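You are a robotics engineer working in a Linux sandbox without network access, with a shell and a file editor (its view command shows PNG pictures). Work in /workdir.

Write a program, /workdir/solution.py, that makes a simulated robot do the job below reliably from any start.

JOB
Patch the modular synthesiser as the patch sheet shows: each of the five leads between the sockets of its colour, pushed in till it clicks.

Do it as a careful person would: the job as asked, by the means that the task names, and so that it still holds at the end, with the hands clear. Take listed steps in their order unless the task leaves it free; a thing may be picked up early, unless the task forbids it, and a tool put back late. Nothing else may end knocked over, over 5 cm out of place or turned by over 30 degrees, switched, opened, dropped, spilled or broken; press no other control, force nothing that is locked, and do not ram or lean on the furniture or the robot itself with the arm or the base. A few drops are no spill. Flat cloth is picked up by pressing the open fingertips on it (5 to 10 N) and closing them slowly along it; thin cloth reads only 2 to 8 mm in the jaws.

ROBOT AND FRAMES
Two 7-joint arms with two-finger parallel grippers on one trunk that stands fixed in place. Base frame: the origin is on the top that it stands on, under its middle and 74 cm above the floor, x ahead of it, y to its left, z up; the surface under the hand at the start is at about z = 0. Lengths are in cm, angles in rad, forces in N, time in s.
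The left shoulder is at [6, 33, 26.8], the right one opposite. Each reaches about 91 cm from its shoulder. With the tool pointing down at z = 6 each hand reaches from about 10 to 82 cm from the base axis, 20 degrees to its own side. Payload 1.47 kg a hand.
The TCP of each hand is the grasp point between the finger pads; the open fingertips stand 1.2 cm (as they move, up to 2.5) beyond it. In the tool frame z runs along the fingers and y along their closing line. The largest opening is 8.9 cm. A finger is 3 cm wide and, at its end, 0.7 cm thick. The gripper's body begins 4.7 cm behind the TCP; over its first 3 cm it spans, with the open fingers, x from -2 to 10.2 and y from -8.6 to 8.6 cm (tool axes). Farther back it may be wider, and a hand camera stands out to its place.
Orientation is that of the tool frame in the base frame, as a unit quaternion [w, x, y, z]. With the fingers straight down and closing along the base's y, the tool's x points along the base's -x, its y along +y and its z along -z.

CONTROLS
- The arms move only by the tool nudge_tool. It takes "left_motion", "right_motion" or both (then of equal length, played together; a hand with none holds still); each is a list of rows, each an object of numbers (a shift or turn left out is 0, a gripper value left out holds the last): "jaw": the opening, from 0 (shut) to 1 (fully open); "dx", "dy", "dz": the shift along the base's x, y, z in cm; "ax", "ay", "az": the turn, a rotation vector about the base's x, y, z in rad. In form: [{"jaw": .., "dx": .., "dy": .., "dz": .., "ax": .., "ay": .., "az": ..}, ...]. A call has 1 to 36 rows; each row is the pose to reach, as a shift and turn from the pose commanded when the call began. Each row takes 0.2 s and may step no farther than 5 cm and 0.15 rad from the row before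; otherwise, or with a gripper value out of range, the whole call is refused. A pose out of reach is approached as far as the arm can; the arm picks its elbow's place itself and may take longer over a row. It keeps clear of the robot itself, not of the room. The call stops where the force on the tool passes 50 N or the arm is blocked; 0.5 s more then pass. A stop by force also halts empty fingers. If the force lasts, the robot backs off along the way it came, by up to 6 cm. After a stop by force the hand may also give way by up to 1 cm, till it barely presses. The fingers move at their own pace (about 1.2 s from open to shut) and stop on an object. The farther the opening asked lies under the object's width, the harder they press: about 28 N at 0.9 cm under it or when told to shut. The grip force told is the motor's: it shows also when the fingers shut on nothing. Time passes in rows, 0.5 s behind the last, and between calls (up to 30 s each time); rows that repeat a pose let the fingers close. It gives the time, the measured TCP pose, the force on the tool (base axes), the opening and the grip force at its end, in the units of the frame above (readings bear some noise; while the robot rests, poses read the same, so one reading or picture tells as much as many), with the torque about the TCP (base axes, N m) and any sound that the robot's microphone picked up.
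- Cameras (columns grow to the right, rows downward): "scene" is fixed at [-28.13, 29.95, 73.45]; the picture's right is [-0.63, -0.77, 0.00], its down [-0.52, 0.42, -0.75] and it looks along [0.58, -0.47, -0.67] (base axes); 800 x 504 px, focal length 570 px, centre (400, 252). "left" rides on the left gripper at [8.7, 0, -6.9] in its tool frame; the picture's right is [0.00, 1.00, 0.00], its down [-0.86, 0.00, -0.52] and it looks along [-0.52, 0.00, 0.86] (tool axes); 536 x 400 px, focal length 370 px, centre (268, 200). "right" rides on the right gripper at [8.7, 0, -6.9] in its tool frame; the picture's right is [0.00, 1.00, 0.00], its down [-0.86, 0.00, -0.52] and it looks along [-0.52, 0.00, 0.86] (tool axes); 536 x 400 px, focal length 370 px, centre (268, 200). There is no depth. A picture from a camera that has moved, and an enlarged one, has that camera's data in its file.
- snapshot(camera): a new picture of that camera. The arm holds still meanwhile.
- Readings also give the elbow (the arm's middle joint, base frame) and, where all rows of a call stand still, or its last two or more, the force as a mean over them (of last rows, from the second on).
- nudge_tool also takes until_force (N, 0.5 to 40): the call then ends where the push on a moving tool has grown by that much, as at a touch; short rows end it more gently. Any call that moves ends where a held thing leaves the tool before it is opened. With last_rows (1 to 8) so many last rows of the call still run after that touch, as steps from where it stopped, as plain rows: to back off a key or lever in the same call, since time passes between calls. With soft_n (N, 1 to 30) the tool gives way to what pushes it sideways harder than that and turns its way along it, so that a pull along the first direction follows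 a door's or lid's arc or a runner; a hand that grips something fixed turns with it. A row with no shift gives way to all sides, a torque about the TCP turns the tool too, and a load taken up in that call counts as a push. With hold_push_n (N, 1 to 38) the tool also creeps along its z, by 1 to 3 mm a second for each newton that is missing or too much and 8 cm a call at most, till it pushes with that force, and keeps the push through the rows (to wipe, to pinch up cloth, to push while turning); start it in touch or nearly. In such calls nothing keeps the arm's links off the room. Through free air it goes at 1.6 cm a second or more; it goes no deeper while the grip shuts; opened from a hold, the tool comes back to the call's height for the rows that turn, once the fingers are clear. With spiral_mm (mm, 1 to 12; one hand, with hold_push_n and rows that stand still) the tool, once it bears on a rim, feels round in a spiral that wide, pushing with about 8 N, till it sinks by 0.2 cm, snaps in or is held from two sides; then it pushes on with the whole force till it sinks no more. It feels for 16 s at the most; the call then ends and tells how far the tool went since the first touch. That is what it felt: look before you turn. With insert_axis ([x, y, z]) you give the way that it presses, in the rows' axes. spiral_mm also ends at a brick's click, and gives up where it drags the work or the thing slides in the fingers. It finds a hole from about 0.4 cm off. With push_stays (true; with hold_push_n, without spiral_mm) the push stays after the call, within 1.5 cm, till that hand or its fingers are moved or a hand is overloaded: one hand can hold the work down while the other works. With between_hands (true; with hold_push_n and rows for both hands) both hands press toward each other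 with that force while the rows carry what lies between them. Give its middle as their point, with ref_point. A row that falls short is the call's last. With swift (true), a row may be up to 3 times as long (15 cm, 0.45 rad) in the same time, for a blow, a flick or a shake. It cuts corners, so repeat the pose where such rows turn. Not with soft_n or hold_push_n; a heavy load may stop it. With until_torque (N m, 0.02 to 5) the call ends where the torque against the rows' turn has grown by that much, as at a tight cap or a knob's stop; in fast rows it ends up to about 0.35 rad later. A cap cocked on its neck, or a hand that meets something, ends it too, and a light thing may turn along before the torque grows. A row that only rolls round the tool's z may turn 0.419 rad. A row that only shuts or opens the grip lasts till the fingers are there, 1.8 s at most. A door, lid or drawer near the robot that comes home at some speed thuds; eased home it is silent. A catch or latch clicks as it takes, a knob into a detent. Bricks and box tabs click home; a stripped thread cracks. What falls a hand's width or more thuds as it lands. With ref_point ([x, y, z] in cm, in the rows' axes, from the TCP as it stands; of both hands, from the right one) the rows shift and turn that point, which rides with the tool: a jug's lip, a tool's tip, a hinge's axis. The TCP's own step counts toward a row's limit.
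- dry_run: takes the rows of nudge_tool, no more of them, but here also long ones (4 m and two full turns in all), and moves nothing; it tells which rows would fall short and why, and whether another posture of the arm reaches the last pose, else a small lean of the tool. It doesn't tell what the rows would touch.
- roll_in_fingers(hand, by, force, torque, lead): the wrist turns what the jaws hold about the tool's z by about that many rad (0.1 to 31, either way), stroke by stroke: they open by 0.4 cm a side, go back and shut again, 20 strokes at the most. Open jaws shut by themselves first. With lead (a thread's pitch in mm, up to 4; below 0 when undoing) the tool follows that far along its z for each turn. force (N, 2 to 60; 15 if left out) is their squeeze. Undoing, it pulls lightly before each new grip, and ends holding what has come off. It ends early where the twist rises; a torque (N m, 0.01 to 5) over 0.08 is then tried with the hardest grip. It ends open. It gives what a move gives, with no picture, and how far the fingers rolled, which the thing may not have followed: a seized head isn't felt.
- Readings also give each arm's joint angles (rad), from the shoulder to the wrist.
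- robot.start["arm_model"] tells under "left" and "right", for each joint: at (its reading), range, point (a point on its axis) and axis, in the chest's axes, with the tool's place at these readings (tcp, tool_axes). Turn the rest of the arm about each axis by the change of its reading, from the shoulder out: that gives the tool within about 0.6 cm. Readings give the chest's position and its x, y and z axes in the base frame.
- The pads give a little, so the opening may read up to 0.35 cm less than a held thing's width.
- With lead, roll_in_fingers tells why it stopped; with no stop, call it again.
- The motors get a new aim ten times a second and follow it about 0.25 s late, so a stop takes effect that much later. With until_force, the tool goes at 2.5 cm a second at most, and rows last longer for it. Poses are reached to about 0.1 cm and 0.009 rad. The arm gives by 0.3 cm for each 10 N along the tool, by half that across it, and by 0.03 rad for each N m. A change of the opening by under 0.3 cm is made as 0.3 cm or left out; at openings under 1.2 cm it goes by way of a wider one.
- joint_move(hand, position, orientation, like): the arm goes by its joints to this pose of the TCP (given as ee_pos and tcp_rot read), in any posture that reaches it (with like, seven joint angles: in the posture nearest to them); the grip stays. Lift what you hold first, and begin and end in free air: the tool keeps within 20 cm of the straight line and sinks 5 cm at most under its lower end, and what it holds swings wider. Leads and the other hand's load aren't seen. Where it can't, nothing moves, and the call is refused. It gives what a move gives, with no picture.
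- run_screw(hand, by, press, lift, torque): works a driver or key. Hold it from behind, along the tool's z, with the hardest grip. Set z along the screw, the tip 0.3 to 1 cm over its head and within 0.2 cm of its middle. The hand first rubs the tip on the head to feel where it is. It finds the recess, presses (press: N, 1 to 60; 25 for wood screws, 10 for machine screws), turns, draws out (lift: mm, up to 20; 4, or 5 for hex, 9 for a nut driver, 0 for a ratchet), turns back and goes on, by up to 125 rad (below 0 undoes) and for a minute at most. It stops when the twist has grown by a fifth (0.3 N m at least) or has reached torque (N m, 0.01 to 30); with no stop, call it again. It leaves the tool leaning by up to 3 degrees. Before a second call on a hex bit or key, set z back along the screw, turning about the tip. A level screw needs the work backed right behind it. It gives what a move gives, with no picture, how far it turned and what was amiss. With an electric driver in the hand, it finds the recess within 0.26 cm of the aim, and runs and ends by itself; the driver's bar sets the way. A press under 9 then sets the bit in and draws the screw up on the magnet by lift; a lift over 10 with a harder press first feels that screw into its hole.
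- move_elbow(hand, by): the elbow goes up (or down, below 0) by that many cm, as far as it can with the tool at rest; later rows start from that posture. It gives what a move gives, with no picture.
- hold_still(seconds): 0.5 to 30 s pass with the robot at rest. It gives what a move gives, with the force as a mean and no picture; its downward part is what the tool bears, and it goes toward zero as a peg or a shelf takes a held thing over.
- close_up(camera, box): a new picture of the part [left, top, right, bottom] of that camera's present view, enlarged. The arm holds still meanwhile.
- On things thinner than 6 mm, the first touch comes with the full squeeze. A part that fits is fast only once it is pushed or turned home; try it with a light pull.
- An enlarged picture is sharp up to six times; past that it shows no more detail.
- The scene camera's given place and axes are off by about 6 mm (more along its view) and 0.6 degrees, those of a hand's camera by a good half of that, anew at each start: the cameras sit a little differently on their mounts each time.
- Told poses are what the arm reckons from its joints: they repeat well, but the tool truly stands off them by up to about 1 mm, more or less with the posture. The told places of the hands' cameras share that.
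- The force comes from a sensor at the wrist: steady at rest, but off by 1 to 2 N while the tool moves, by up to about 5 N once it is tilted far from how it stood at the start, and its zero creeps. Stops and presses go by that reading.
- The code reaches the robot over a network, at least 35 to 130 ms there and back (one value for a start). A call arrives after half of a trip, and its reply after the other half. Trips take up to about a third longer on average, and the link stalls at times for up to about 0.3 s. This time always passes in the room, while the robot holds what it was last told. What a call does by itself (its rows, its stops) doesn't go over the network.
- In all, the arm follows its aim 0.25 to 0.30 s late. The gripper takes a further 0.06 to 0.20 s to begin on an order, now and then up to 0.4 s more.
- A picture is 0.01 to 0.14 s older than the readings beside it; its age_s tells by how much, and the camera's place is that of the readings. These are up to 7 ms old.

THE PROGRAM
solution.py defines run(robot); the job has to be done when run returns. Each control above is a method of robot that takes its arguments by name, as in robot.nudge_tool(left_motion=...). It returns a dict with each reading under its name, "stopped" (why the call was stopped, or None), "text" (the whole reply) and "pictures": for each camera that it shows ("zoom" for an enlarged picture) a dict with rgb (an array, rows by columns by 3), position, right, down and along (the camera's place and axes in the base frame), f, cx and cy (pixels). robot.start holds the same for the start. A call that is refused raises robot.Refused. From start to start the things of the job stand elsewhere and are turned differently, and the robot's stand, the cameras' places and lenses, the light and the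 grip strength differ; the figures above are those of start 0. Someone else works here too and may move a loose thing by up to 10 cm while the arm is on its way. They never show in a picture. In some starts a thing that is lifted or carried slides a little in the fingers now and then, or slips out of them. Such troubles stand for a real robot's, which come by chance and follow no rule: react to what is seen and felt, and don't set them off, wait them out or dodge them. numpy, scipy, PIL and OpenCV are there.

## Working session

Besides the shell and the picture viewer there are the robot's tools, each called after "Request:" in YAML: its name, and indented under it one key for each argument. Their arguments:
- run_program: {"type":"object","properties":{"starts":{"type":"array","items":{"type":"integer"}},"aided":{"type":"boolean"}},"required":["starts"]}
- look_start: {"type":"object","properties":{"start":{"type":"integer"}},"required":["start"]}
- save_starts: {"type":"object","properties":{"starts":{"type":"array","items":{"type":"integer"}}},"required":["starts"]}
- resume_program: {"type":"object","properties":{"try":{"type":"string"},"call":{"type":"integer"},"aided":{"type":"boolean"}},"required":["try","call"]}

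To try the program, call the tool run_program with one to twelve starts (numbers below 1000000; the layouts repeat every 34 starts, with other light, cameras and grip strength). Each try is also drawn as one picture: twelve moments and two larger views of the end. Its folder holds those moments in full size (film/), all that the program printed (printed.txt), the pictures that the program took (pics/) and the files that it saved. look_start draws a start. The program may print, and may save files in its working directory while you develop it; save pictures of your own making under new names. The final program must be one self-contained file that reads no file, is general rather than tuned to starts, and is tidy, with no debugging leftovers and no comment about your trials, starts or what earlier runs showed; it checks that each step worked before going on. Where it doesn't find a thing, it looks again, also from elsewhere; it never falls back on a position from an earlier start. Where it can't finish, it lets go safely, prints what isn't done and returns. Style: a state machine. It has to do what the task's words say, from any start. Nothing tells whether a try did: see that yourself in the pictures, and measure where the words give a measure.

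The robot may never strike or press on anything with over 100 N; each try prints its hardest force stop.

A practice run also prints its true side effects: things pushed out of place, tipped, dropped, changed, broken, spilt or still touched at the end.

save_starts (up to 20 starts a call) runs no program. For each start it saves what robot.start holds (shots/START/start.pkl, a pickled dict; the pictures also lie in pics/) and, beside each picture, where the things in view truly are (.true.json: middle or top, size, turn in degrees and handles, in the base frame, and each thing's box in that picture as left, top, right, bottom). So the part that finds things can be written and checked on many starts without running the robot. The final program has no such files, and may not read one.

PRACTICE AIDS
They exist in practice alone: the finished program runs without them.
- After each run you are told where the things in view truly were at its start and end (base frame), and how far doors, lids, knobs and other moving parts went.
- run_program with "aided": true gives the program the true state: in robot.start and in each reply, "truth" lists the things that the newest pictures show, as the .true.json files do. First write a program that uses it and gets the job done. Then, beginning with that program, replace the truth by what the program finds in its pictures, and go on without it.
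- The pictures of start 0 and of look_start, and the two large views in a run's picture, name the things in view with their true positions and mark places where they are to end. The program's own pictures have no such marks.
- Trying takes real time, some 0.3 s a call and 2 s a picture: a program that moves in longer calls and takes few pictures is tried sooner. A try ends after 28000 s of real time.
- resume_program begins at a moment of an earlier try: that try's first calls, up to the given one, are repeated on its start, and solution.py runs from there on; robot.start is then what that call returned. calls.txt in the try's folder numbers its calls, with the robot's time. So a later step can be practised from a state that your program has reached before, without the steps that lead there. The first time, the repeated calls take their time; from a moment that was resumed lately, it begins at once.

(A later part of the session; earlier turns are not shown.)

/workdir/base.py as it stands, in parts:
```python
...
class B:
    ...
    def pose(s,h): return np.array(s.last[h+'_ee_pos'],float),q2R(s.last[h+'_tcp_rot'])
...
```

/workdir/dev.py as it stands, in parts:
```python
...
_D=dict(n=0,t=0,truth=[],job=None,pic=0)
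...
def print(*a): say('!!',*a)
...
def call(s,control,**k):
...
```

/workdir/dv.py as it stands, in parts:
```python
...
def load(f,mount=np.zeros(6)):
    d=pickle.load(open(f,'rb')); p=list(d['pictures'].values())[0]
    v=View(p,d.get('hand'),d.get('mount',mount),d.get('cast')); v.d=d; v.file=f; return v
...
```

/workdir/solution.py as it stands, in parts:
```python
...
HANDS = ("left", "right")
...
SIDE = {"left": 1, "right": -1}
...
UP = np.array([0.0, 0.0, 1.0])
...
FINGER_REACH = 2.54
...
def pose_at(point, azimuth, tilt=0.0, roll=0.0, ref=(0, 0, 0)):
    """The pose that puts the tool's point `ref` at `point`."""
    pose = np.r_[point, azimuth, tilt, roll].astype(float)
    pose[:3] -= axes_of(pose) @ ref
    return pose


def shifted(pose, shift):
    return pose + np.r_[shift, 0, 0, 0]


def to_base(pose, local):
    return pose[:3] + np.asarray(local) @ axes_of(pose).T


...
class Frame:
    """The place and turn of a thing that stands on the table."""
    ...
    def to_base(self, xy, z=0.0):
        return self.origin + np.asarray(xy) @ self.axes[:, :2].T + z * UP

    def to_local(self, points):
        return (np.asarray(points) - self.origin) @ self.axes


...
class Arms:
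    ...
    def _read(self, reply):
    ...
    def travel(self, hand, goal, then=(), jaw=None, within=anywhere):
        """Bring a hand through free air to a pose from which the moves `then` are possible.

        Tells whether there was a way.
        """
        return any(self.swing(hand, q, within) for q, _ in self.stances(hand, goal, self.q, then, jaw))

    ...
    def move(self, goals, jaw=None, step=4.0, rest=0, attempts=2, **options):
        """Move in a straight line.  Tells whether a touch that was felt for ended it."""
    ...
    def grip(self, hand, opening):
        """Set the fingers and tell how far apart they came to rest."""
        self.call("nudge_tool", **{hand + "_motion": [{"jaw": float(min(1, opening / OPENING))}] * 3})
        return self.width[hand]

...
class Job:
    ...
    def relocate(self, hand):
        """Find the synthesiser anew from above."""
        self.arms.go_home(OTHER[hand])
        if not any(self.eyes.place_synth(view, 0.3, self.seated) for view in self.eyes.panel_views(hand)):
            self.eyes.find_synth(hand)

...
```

Request:
resume_program:
  try: "028_start36"
  call: 44
  aided: true

```text
start 36: the program crashed; ended at 118 s after 23 calls; force stops 0; side effects: none; picture: runs/029_start36/film.png
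truly, at the start (base frame, cm): red mini lead middle [18.2, -12.5, 0.3]; red mini plug middle [8.9, -10.7, 0.6], turned -88.0 degrees; red mini plug middle [9.0, -14.9, 0.6], turned -89.0 degrees; yellow mini lead middle [26.3, 30.7, 0.3]; yellow mini plug middle [16.7, 30.1, 0.6], turned -68.0 degrees; green mini lead middle [34.4, -25.5, 0.3]; blue mini lead middle [32.8, 36.9, 0.3]; white mini lead middle [23.9, 43.7, 0.3]; patch sheet middle [39.3, -0.5, 14.7], turned -90.0 degrees; envelope knob middle [26.8, -0.7, 5.5], turned to 70.0 degrees (shut 0.0, open 300.0); filter knob middle [27.1, -5.7, 5.5], turned to 220.0 degrees (shut 0.0, open 300.0); oscillator knob middle [26.5, 4.3, 5.5], turned to 150.0 degrees (shut 0.0, open 300.0); noise knob middle [27.5, -10.7, 5.5], turned to 0.0 degrees (shut 0.0, open 300.0); sequencer knob middle [26.2, 9.3, 5.5], turned to 190.0 degrees (shut 0.0, open 300.0); modular synthesiser middle [22.3, 1.5, 2.6], turned -86.0 degrees; clock knob middle [25.9, 14.3, 5.5], turned to 110.0 degrees (shut 0.0, open 300.0)
truly, at the end (base frame, cm): red mini lead middle [18.2, -12.5, 0.3]; red mini plug middle [8.9, -10.7, 0.6], turned -89.0 degrees; red mini plug middle [9.0, -14.9, 0.6], turned -89.0 degrees; yellow mini lead middle [26.3, 30.7, 0.3]; yellow mini plug middle [16.7, 30.1, 0.6], turned -68.0 degrees; green mini plug middle [25.0, -26.0, 0.6], turned -74.0 degrees; blue mini lead middle [32.8, 36.9, 0.3]; white mini lead middle [23.9, 43.7, 0.3]; noise knob middle [27.2, -10.9, 5.5], turned to 0.0 degrees (shut 0.0, open 300.0); filter knob middle [27.0, -5.9, 5.5], turned to 220.0 degrees (shut 0.0, open 300.0); envelope knob middle [26.7, -1.0, 5.5], turned to 70.0 degrees (shut 0.0, open 300.0); modular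 synthesiser middle [22.1, 1.3, 2.6], turned -87.0 degrees; oscillator knob middle [26.4, 4.0, 5.5], turned to 150.0 degrees (shut 0.0, open 300.0); patch sheet middle [39.3, -0.5, 14.7], turned -90.0 degrees; sequencer knob middle [26.1, 9.0, 5.5], turned to 190.0 degrees (shut 0.0, open 300.0); clock knob middle [25.8, 14.0, 5.5], turned to 110.0 degrees (shut 0.0, open 300.0)
truly, parts that move: envelope knob turns from 0 (shut) to 300 (open) degrees: 70 at the start, 70 to 70 on the way, 70 at the end; filter knob turns from 0 (shut) to 300 (open) degrees: 220 at the start, 220 to 220 on the way, 220 at the end; oscillator knob turns from 0 (shut) to 300 (open) degrees: 150 at the start, 150 to 150 on the way, 150 at the end; noise knob turns from 0 (shut) to 300 (open) degrees: 0 at the start, 0 to 0 on the way, 0 at the end; sequencer knob turns from 0 (shut) to 300 (open) degrees: 190 at the start, 190 to 190 on the way, 190 at the end; clock knob turns from 0 (shut) to 300 (open) degrees: 110 at the start, 110 to 110 on the way, 110 at the end
!! True
   #50 stopped in row 16 (right hand): the force on the tool changed by as much as [] [('right', [23.35, -14.15, 7.53], [0.3, 0.0, 0.5], 0.0)] 
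!! touch -15.7 4.99
   #53 stopped in row 19 (right hand): the force on the tool changed by as much as [] [('right', [23.23, -12.38, 7.22], [0.2, 0.1, 0.6], 0.0)] 
!! touch -13.9 4.68
   #58 stopped in row 11 (right hand): the force on the tool changed by as much as [] [('right', [23.31, -13.92, 7.3], [0.1, 0.1, 0.7], 3.01)] 
!! down 4.76 [0.1 0.1 0.7]
!! w 1.01 [0.5 0.3 0.7] [  0.02 -15.48   7.33]
!! [ 23.32 -13.92   7.33] [ 3.   3.5 -8.6] 1.01
!! [ 23.24 -13.96   7.39] [  0.4   8.5 -15. ] 1.01
!! [ 23.2  -13.91   7.77] [  0.8   8.7 -15.4] 1.01
!! [ 23.2  -13.9    8.14] [  0.7   8.5 -15.3] 1.01
!! [ 23.18 -13.89   8.41] [  0.9   8.6 -15.4] 1.01
!! [ 23.23 -13.96   8.78] [  0.3   8.5 -15.8] 1.01
   #67 stopped in row 4 (right hand): the held thing left the tool; the commanded  [] [('right', [23.29, -13.37, 9.36], [0.5, 0.5, 0.3], 0.0)] 
Traceback (most recent call last):
  File "solution.py", line 2436, in run
    a.nudge({h:S.axes[:,1]*1.05},.25); print(a.pose[h][:3],a.force[h]-z0,a.width[h])
    ~~~~~~~^^^^^^^^^^^^^^^^^^^^^^^^^^
  File "solution.py", line 525, in nudge
    raise Trouble(reply["stopped"])
solmod.Trouble: stopped in row 4 (right hand): the held thing left the tool; the commanded pose is now the measured one
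```

```bash
cd /workdir && cat > x1.py <<'E'
def run(robot):
    _D['log']=sys.stdout; _D['t0']=time.time()
    j,_D['n']=pickle.load(open('/workdir/runs/028_start36/job044.pk','rb')); a=j.arms; a.robot=robot; a._read(robot.start); _D['job']=j; h='right'
    def where():
        T={t['name']:t for t in a.call('snapshot',camera='scene')['truth']+a.call('snapshot',camera=h)['truth']}; print({k:t['centre'] for k,t in T.items() if 'synth' in k or 'red mini lead' in k})
    tip=(0,0,FINGER_REACH)
    for sign,lift,follow,slow in((1,1.3,0,0),(-1,1.3,0,0),(1,1.3,1,0),(-1,1.3,1,1),(1,1.3,1,1)):
        S=j.room.synth; P=lambda y,z,x=0,r=0:pose_at(S.to_base((x,y),z),S.yaw,0,r,ref=tip)
        a.grip(h,3.0); a.travel(h,P(-15.5,12),[P(-15.5,6)]); a.move({h:P(-15.5,5.6)}); a.move({h:P(-15.5,4)},step=.08,until_force=2.5,attempts=0); z0=a.force[h]
        a.grip(h,0); print('--',sign,follow,slow,'w',a.width[h],a.force[h]-z0,S.to_local(a.pose[h][:3]))
        rot=-(lift-.45)/29*follow*S.axes[:,0]
        path=[(0,.3),(0,.6),(0,.8),(0,1),(0,1)]+[(s,1) for s in np.linspace(0,1,9)[1:]]+[(1,1)]+[(1,u) for u in(.7,.4,.2,0)]
        R=[np.r_[4*sign*s*S.axes[:,1]+u*lift*UP,rot*max(0,u-.35)/.65] for s,u in path]; K=("dx","dy","dz","ax","ay","az"); last=np.zeros(6)
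        try:
            for part in([R] if not slow else [R[:5],R[5:7],R[7:10],R[10:14],R[14:]]):
                r=a.call('nudge_tool',right_motion=[dict(zip(K,map(float,x-last))) for x in part]); last=part[-1]; print(S.to_local(a.pose[h][:3]),a.force[h]-z0,a.width[h],r['stopped'])
                if r['stopped']: break
        except Trouble as e: print(e)
        a.grip(h,3); a.move({h:shifted(a.pose[h],10*UP)}); j.relocate(h); print('synth',j.room.synth.origin,j.room.synth.yaw); where()
E
cat src/[a-z]_*.py dev.py x1.py > solution.py
```

```text
(no output)
```

Request:
resume_program:
  try: "028_start36"
  call: 44
  aided: true

```text
start 36: the program ran to its end; ended at 198 s after 73 calls; force stops 0; side effects: none; picture: runs/030_start36/film.png
truly, at the start (base frame, cm): red mini lead middle [18.2, -12.5, 0.3]; red mini plug middle [8.9, -10.7, 0.6], turned -88.0 degrees; red mini plug middle [9.0, -14.9, 0.6], turned -89.0 degrees; yellow mini lead middle [26.3, 30.7, 0.3]; yellow mini plug middle [16.7, 30.1, 0.6], turned -68.0 degrees; green mini lead middle [34.4, -25.5, 0.3]; blue mini lead middle [32.8, 36.9, 0.3]; white mini lead middle [23.9, 43.7, 0.3]; patch sheet middle [39.3, -0.5, 14.7], turned -90.0 degrees; envelope knob middle [26.8, -0.7, 5.5], turned to 70.0 degrees (shut 0.0, open 300.0); filter knob middle [27.1, -5.7, 5.5], turned to 220.0 degrees (shut 0.0, open 300.0); oscillator knob middle [26.5, 4.3, 5.5], turned to 150.0 degrees (shut 0.0, open 300.0); noise knob middle [27.5, -10.7, 5.5], turned to 0.0 degrees (shut 0.0, open 300.0); sequencer knob middle [26.2, 9.3, 5.5], turned to 190.0 degrees (shut 0.0, open 300.0); modular synthesiser middle [22.3, 1.5, 2.6], turned -86.0 degrees; clock knob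 middle [25.9, 14.3, 5.5], turned to 110.0 degrees (shut 0.0, open 300.0)
truly, at the end (base frame, cm): red mini lead middle [17.7, -9.5, 0.3]; red mini plug middle [8.8, -9.2, 0.6], turned -68.0 degrees; red mini plug middle [9.0, -14.8, 0.6], turned -73.0 degrees; yellow mini lead middle [26.3, 30.7, 0.3]; yellow mini plug middle [16.7, 30.1, 0.6], turned -68.0 degrees; yellow mini plug middle [18.3, 26.2, 0.6], turned -68.0 degrees; green mini lead middle [34.4, -25.5, 0.3]; green mini plug middle [25.0, -26.0, 0.6], turned -74.0 degrees; green mini plug middle [26.1, -30.1, 0.6], turned -74.0 degrees; blue mini lead middle [32.8, 36.9, 0.3]; blue mini plug middle [23.3, 36.9, 0.6], turned -77.0 degrees; blue mini plug middle [24.2, 32.8, 0.6], turned -77.0 degrees; white mini lead middle [23.9, 43.7, 0.3]; white mini plug middle [14.4, 43.7, 0.6], turned -77.0 degrees; white mini plug middle [15.4, 39.6, 0.6], turned -77.0 degrees; patch sheet middle [39.3, -0.5, 14.7], turned -90.0 degrees
truly, parts that move: envelope knob turns from 0 (shut) to 300 (open) degrees: 70 at the start, 70 to 70 on the way, 70 at the end; filter knob turns from 0 (shut) to 300 (open) degrees: 220 at the start, 220 to 220 on the way, 220 at the end; oscillator knob turns from 0 (shut) to 300 (open) degrees: 150 at the start, 150 to 150 on the way, 150 at the end; noise knob turns from 0 (shut) to 300 (open) degrees: 0 at the start, 0 to 0 on the way, 0 at the end; sequencer knob turns from 0 (shut) to 300 (open) degrees: 190 at the start, 190 to 190 on the way, 190 at the end; clock knob turns from 0 (shut) to 300 (open) degrees: 110 at the start, 110 to 110 on the way, 110 at the end
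0.9], 2.97)] 
!! -- 1 0 0 w 1.01 [-0.1  2.2  0.1] [  0.05 -15.5    7.31]
   #52 stopped in row 14 (right hand): the held thing left the tool; the commanded [] [('right', [23.04, -9.95, 8.56], [0.3, 0.4, 0.2], 0.0)] 
!! [ -0.01 -11.5    8.56] [ 0.1  0.1 -0.7] 0.0 stopped in row 14 (right hand): the held thing left the tool; the commanded pose is now the measured one
!! synth [21.69  4.04  0.  ] 3.4588105003580285
!! {'red mini lead': [18.1, -11.7, 0.3]}
   #63 stopped in row 10 (right hand): the force on the tool changed by as much as [] [('right', [22.59, -11.43, 7.56], [-0.1, 0.1, 1.2], 2.97)] 
!! -- -1 0 0 w 1.01 [ 0.8  0.9 -0.2] [ -0.02 -15.48   7.58]
!! [ -0.29 -19.64   7.38] [-4.6 -1.7 -1.6] 1.01 None
!! synth [21.71 -0.12  0.  ] 3.3682850869436454
!! {'red mini lead': [18.1, -11.8, 0.3]}
   #77 stopped in row 14 (right hand): the force on the tool changed by as much as [] [('right', [22.64, -15.56, 7.31], [-0.1, 0.4, 0.8], 3.01)] 
!! -- 1 1 0 w 1.01 [ 1.  -1.5  0.2] [  0.03 -15.5    7.33]
!! [ -0.12 -12.15   7.51] [ -2.6 -18.6  15. ] 1.01 None
!! synth [21.3   3.19  0.  ] 3.1779437877825596
!! {'red mini lead': [18.1, -11.8, 0.3]}
   #92 stopped in row 13 (right hand): the force on the tool changed by as much as [] [('right', [22.24, -12.28, 7.48], [0.0, 0.2, 2.0], 3.04)] 
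!! -- -1 1 1 w 1.01 [-0.4 -1.4  1.9] [  0.03 -15.53   7.52]
   #94 stopped in row 5 (right hand): the held thing left the tool; the commanded  [] [('right', [22.11, -12.33, 8.78], [0.0, 0.7, 0.3], 0.0)] 
!! [ -0.05 -15.54   8.78] [ 0.   0.5 -1.7] 0.0 stopped in row 5 (right hand): the held thing left the tool; the commanded pose is now the measured one
!! synth [21.22  2.94  0.  ] 3.120116258477358
!! {'red mini lead': [18.1, -11.8, 0.3]}
   #105 stopped in row 14 (right hand): the force on the tool changed by as much as [] [('right', [22.03, -12.54, 7.31], [0.3, 0.2, 1.2], 2.97)] 
!! -- 1 1 1 w 1.01 [ 1.  -1.1  0.3] [ -0.03 -15.53   7.33]
!! [ -0.14 -15.4    8.02] [ -0.3   8.3 -15.6] 1.01 None
!! [ -0.3  -15.1    7.91] [  0.6  -9.6 -11.9] 1.01 None
!! [ -0.31 -13.74   7.81] [  1.3 -10.6 -11.4] 1.01 None
   #110 stopped in row 4 (right hand): the held thing left the tool; the commanded  [] [('right', [21.87, -8.51, 8.65], [-0.1, 0.5, 0.6], 0.0)] 
!! [  0.02 -11.46   8.65] [-0.4  0.3 -0.6] 0.0 stopped in row 4 (right hand): the held thing left the tool; the commanded pose is now the measured one
!! synth [20.84  5.72  0.  ] 2.5319825523102795
!! {'red mini lead': [17.7, -9.5, 0.3]}
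```

```bash
cd /workdir && cat > x1.py <<'E'
def run(robot):
    _D['log']=open('log.txt','w'); _D['t0']=time.time(); print=_print
    j,_D['n']=pickle.load(open('/workdir/runs/028_start36/job044.pk','rb')); a=j.arms; a.robot=robot; a._read(robot.start); _D['job']=j
    tip=(0,0,FINGER_REACH); S=j.room.synth
    for sign,slow in((1,0),(-1,0),(-1,1),(1,1),(1,0),(-1,0)):
        P=lambda y,z,x=0,r=0:pose_at(S.to_base((x,y),z),S.yaw,0,r,ref=tip)
        for h,s in SIDE.items():
            if abs(a.width[h]-3)>.3: a.grip(h,3.0); a.travel(h,P(15.5*s,12),[P(15.5*s,6)])
            a.move({h:P(15.5*s,5.6)}); a.move({h:P(15.5*s,4)},step=.08,until_force=2.5,attempts=0)
        z0=dict(a.force)
        for h in HANDS: a.grip(h,0)
        st=lambda:' '.join('%s%s%.2f'%(S.to_local(a.pose[h][:3]),(a.force[h]-z0[h]).round(),a.width[h]) for h in HANDS)
        print('--',sign,slow,st())
        path=[(0,.25),(0,.5),(0,.75),(0,1),(0,1)]+[(s,1) for s in np.linspace(0,1,9)[1:]]+[(1,1)]+[(1,u) for u in(.7,.45,.25,.1)]
        R=[4.2*sign*s*S.axes[:,1]+u*1.6*UP for s,u in path]; K=("dx","dy","dz"); last=np.zeros(3)
        try:
            for part in([R] if not slow else [R[:5],R[5:9],R[9:14],R[14:]]):
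                m=[dict(zip(K,map(float,x-last))) for x in part]; r=a.call('nudge_tool',right_motion=m,left_motion=m); last=part[-1]; print(st(),(r['stopped'] or '')[:50])
                if r['stopped']: break
        except Trouble as e: print(e)
        for h in HANDS: a.grip(h,3)
        a.move({h:shifted(a.pose[h],2*UP) for h in HANDS})
        if r['stopped']: break
        S=j.room.synth=Frame(*S.to_base((0,4.2*sign))[:2],S.yaw)
    a.move({h:shifted(a.pose[h],12*UP) for h in HANDS}); j.relocate('right'); print(j.room.synth.origin,j.room.synth.yaw)
E
cat src/[a-z]_*.py dev.py x1.py > solution.py
```

```text
(no output)
```

Request:
resume_program:
  try: "028_start36"
  call: 44
  aided: true

```text
start 36: the program ran to its end; ended at 238 s after 78 calls; force stops 0; side effects: none; picture: runs/031_start36/film.png
truly, at the start (base frame, cm): red mini lead middle [18.2, -12.5, 0.3]; red mini plug middle [8.9, -10.7, 0.6], turned -88.0 degrees; red mini plug middle [9.0, -14.9, 0.6], turned -89.0 degrees; yellow mini lead middle [26.3, 30.7, 0.3]; yellow mini plug middle [16.7, 30.1, 0.6], turned -68.0 degrees; green mini lead middle [34.4, -25.5, 0.3]; blue mini lead middle [32.8, 36.9, 0.3]; white mini lead middle [23.9, 43.7, 0.3]; patch sheet middle [39.3, -0.5, 14.7], turned -90.0 degrees; envelope knob middle [26.8, -0.7, 5.5], turned to 70.0 degrees (shut 0.0, open 300.0); filter knob middle [27.1, -5.7, 5.5], turned to 220.0 degrees (shut 0.0, open 300.0); oscillator knob middle [26.5, 4.3, 5.5], turned to 150.0 degrees (shut 0.0, open 300.0); noise knob middle [27.5, -10.7, 5.5], turned to 0.0 degrees (shut 0.0, open 300.0); sequencer knob middle [26.2, 9.3, 5.5], turned to 190.0 degrees (shut 0.0, open 300.0); modular synthesiser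 middle [22.3, 1.5, 2.6], turned -86.0 degrees; clock knob middle [25.9, 14.3, 5.5], turned to 110.0 degrees (shut 0.0, open 300.0)
truly, at the end (base frame, cm): red mini lead middle [18.1, -12.6, 0.3]; red mini plug middle [8.8, -10.7, 0.6], turned -90.0 degrees; red mini plug middle [8.9, -14.9, 0.6], turned -90.0 degrees; yellow mini lead middle [26.3, 30.7, 0.3]; yellow mini plug middle [16.7, 30.1, 0.6], turned -68.0 degrees; yellow mini plug middle [18.3, 26.2, 0.6], turned -68.0 degrees; green mini lead middle [34.4, -25.5, 0.3]; green mini plug middle [25.0, -26.0, 0.6], turned -74.0 degrees; green mini plug middle [26.1, -30.1, 0.6], turned -74.0 degrees; blue mini lead middle [32.8, 36.9, 0.3]; blue mini plug middle [23.3, 36.9, 0.6], turned -77.0 degrees; blue mini plug middle [24.2, 32.8, 0.6], turned -77.0 degrees; white mini lead middle [23.9, 43.7, 0.3]; white mini plug middle [14.4, 43.7, 0.6], turned -77.0 degrees; white mini plug middle [15.4, 39.6, 0.6], turned -77.0 degrees; patch sheet middle [39.3, -0.5, 14.7], turned -90.0 degrees
truly, parts that move: envelope knob turns from 0 (shut) to 300 (open) degrees: 70 at the start, 70 to 70 on the way, 70 at the end; filter knob turns from 0 (shut) to 300 (open) degrees: 220 at the start, 220 to 220 on the way, 220 at the end; oscillator knob turns from 0 (shut) to 300 (open) degrees: 150 at the start, 150 to 150 on the way, 150 at the end; noise knob turns from 0 (shut) to 300 (open) degrees: 0 at the start, 0 to 0 on the way, 0 at the end; sequencer knob turns from 0 (shut) to 300 (open) degrees: 190 at the start, 190 to 190 on the way, 190 at the end; clock knob turns from 0 (shut) to 300 (open) degrees: 110 at the start, 110 to 110 on the way, 110 at the end
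-- 1 0 [ 0.01 15.52  7.34][-0.  4.  3.]1.01 [  0.01 -15.48   7.29][ 0. -1.  0.]1.01
[-0.06 19.63  7.47][ -1.  -3. -14.]1.01 [ -0.11 -11.36   7.35][  0.   4. -15.]1.01 
-- -1 0 [ 0.03 15.42  7.34][ 1. -0.  1.]1.01 [  0.01 -15.57   7.3 ][ 2. -3.  2.]1.01
[-0.17 11.25  7.33][-1. -4. -5.]1.01 [ -0.14 -19.74   7.32][-3.  3. -2.]1.01 
-- -1 1 [ 0.02 15.47  7.33][ 1. -1. -0.]1.01 [  0.03 -15.53   7.3 ][ 1. -2.  1.]1.01
[-0.19 15.46  8.35][  0.  -6. -14.]1.01 [ -0.2  -15.54   8.33][ -0.   6. -15.]1.01 
[-0.23 13.46  8.38][  0.  -7. -15.]1.01 [ -0.25 -17.56   8.27][  0.   7. -14.]1.01 
[-0.13 11.33  8.31][  0.  -6. -14.]1.01 [ -0.24 -19.7    8.26][  0.   6. -15.]1.01 
[-0.14 11.31  7.31][-4. -1. -1.]1.01 [ -0.18 -19.71   7.3 ][-3.  2. -2.]1.01 
-- 1 1 [-0.02 15.51  7.34][0. 3. 1.]1.01 [  0.03 -15.5    7.33][ 1.  0. -0.]1.01
[-0.16 15.45  8.38][ -0.  -6. -15.]1.01 [ -0.23 -15.53   8.28][  0.   6. -14.]1.01 
[-0.2  17.56  8.77][ -0.  -6. -14.]1.01 [ -0.23 -13.41   8.25][  0.   6. -14.]1.01 
[-0.16 19.64  8.79][ -0.  -5. -14.]1.01 [ -0.22 -11.37   8.27][  0.   5. -15.]1.01 
[-0.25 19.71  7.36][  0.  -4. -13.]1.01 [ -0.15 -11.27   7.36][-5.  3. -1.]1.01 
-- 1 0 [ 0.   15.52  7.33][-0.  4.  2.]1.01 [  0.07 -15.47   7.31][0. 0. 1.]1.01
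[-0.25 19.65  7.33][-6. -2. -2.]1.01 [ -0.12 -11.31   7.31][-4.  2. -2.]1.01 
-- -1 0 [-0.   15.5   7.33][0. 0. 1.]1.01 [ -0.02 -15.52   7.32][ 1. -1. -1.]1.01
[-0.18 11.32  7.32][-3. -2. -2.]1.01 [ -0.15 -19.69   7.33][-3.  3. -4.]1.01 
[21.15  1.49  0.  ] 4.15879714991142
```

```bash
cd /workdir && wc -l src/*.py && grep -n "def \|^class " src/b_motion.py src/h_plan.py src/j_job.py | cut -c1-140
```

```text
   228 src/a_geom.py
   350 src/b_motion.py
    71 src/c_view.py
   107 src/d_synth.py
    53 src/e_sheet.py
   346 src/f_plug.py
   165 src/g_eyes.py
   402 src/h_plan.py
   602 src/j_job.py
  2324 total
src/b_motion.py:14:def box_distance(points, low, high):
src/b_motion.py:19:def ball_distance(a, a_radii, b, b_radii):
src/b_motion.py:23:def anywhere(place):
src/b_motion.py:27:class Room:
src/b_motion.py:30:    def __init__(self):
src/b_motion.py:36:    def hides(self, eye, point):
src/b_motion.py:48:    def sheet_distance(self, points):
src/b_motion.py:58:    def clearance(self, balls, working):
src/b_motion.py:76:class Arms:
src/b_motion.py:79:    def __init__(self, robot, room):
src/b_motion.py:92:    def _read(self, reply):
src/b_motion.py:101:    def call(self, control, **arguments):
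src/b_motion.py:113:    def gap(self, q, working=False, openings=None, moving=HANDS):
src/b_motion.py:132:    def shuns(self, hand, q):
src/b_motion.py:136:    def trace(self, steps, q, openings=None, margin=0.1):
src/b_motion.py:155:    def pose_of(self, hand, q, near):
src/b_motion.py:159:    def can_follow(self, hand, poses, jaw=None):
src/b_motion.py:163:    def stances(self, hand, pose, others, then=(), jaw=None):
src/b_motion.py:173:    def swings(self, hand, start, goal, margin, within):
src/b_motion.py:184:    def route(self, hand, goal, within):
src/b_motion.py:211:    def travel(self, hand, goal, then=(), jaw=None, within=anywhere):
src/b_motion.py:218:    def swing(self, hand, goal, within=anywhere):
src/b_motion.py:226:    def swing_straight(self, hand, goal):
src/b_motion.py:245:    def move(self, goals, jaw=None, step=4.0, rest=0, attempts=2, **options):
src/b_motion.py:269:    def rows(self, hand, poses, jaw=None):
src/b_motion.py:280:    def grip(self, hand, opening):
src/b_motion.py:285:    def feel_for_hole(self, hand, width):
src/b_motion.py:289:    def nudge(self, shifts, step=1.0):
src/b_motion.py:299:    def press(self, hand, zero, force, travel):
src/b_motion.py:316:    def carry_between(self, inward, shift):
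src/b_motion.py:330:    def at_home(self, hand):
src/b_motion.py:333:    def go_home(self, hand):
src/b_motion.py:337:    def leave(self, hand, poses):
src/b_motion.py:347:def row_count(start, goal, step, angle):
src/h_plan.py:17:def pin_grip(plug, skew, tilt):
src/h_plan.py:27:def side_grip(plug, skew, tilt):
src/h_plan.py:38:def table_grip(plug, part, angles, others):
src/h_plan.py:52:def barrel_grip(plug, azimuth, slant, twist=0.0, spare=0.2):
src/h_plan.py:67:def between_pads(plug):
src/h_plan.py:72:def held_at(slant):
src/h_plan.py:77:def slant_of(held):
src/h_plan.py:81:def upright(held, front, azimuth):
src/h_plan.py:86:def level(held, laid, lean=52):
src/h_plan.py:95:def lowest_corner(pose):
src/h_plan.py:100:def backed(pose, x=0.0, y=0.0, z=0.0):
src/h_plan.py:105:def hanging_cord(hanging, pose):
src/h_plan.py:111:def catch_grip(plug, azimuth):
src/h_plan.py:117:def take_grip(plug, angles, offer):
src/h_plan.py:125:def lead_line(plugs):
src/h_plan.py:132:def foot_gap(synth, points):
src/h_plan.py:137:def table_approach(grip, back):
src/h_plan.py:143:def catch_approach(grip):
src/h_plan.py:150:def take_approach(grip):
src/h_plan.py:155:def cheek_approach(touch):
src/h_plan.py:160:def first(options):
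src/h_plan.py:164:class Planner:
src/h_plan.py:167:    def __init__(self, arms, room):
src/h_plan.py:170:    def socket(self, index, height=0.0):
src/h_plan.py:175:    def seizing(self, hand, grip, jaw):
src/h_plan.py:183:    def seizures(self, plugs, holders, others, failed):
src/h_plan.py:207:    def places(self, near, holders, others, spin, trail):
src/h_plan.py:228:    def clearing(self, hand, held, holders, others):
src/h_plan.py:240:    def laying(self, hand, held, holders, others):
src/h_plan.py:252:    def lift(self, hand):
src/h_plan.py:265:    def berths(self, home, loops):
src/h_plan.py:275:    def shifting(self, goal, plugs):
src/h_plan.py:295:    def azimuths(self, socket, held, mate, taken):
src/h_plan.py:309:    def descent(self, socket, held, azimuth, heights):
src/h_plan.py:314:    def carries(self, holder, socket, held, taken, q, margin=0.1):
src/h_plan.py:331:    def catches(self, holder, ends, taken, pinched, hanging, missed=()):
src/h_plan.py:363:    def holders(self, ends_for, taken):
src/h_plan.py:367:    def takes(self, holder, ends, taken, pinched, q):
src/h_plan.py:388:    def descents(self, ends, held, taken):
src/h_plan.py:393:    def second(self, inserter, ends, held, taken, q, margin=0.1):
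src/h_plan.py:399:def retreat(pose):
src/j_job.py:11:class State(enum.Enum):
src/j_job.py:30:class Job:
src/j_job.py:33:    def __init__(self, robot):
src/j_job.py:52:    def run(self):
src/j_job.py:56:    def step(self):
src/j_job.py:68:    def missing(self):
src/j_job.py:74:    def ends_for(self, holder):
src/j_job.py:80:    def survey(self):
src/j_job.py:99:    def search(self):
src/j_job.py:110:    def relocate(self, hand):
src/j_job.py:116:    def scan(self, hand, thorough=False):
src/j_job.py:124:    def note(self, view, sure=None):
src/j_job.py:136:    def loops(self):
src/j_job.py:139:    def choose(self):
src/j_job.py:170:    def seize(self):
src/j_job.py:201:    def swing(self, hand, posture, floor=0.0, cord=NO_CORD):
src/j_job.py:210:    def holds(self, hand, radius):
src/j_job.py:213:    def expect_width(self, hand, radius):
src/j_job.py:217:    def draw(self, hand, poses):
src/j_job.py:228:    def or_back(self, hand):
src/j_job.py:238:    def others(self):
src/j_job.py:241:    def set_down(self, hand, held, steps):
src/j_job.py:251:    def clear(self):
src/j_job.py:266:    def pick(self):
src/j_job.py:278:    def free(self):
src/j_job.py:307:    def catch(self):
src/j_job.py:332:    def hanging_plug(self, azimuth):
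src/j_job.py:346:    def grasp(self, plug, grip, jaw=CATCH_JAW):
src/j_job.py:358:    def insert_first(self):
src/j_job.py:373:    def take(self):
src/j_job.py:402:    def insert_second(self):
src/j_job.py:417:    def insert(self, socket, escort):
src/j_job.py:432:    def aim(self, socket, escort):
src/j_job.py:437:        def tip_at(point):
src/j_job.py:454:    def push(self, mouth):
src/j_job.py:486:    def rock(self, mouth, sign):
src/j_job.py:494:    def firm(self):
src/j_job.py:499:    def depth(self):
src/j_job.py:505:    def verify(self):
src/j_job.py:516:    def withdraw(self, hand):
src/j_job.py:524:    def recover(self):
src/j_job.py:550:    def unplug(self):
src/j_job.py:576:    def put_back(self):
src/j_job.py:589:    def finish(self):
src/j_job.py:601:def run(robot):
```

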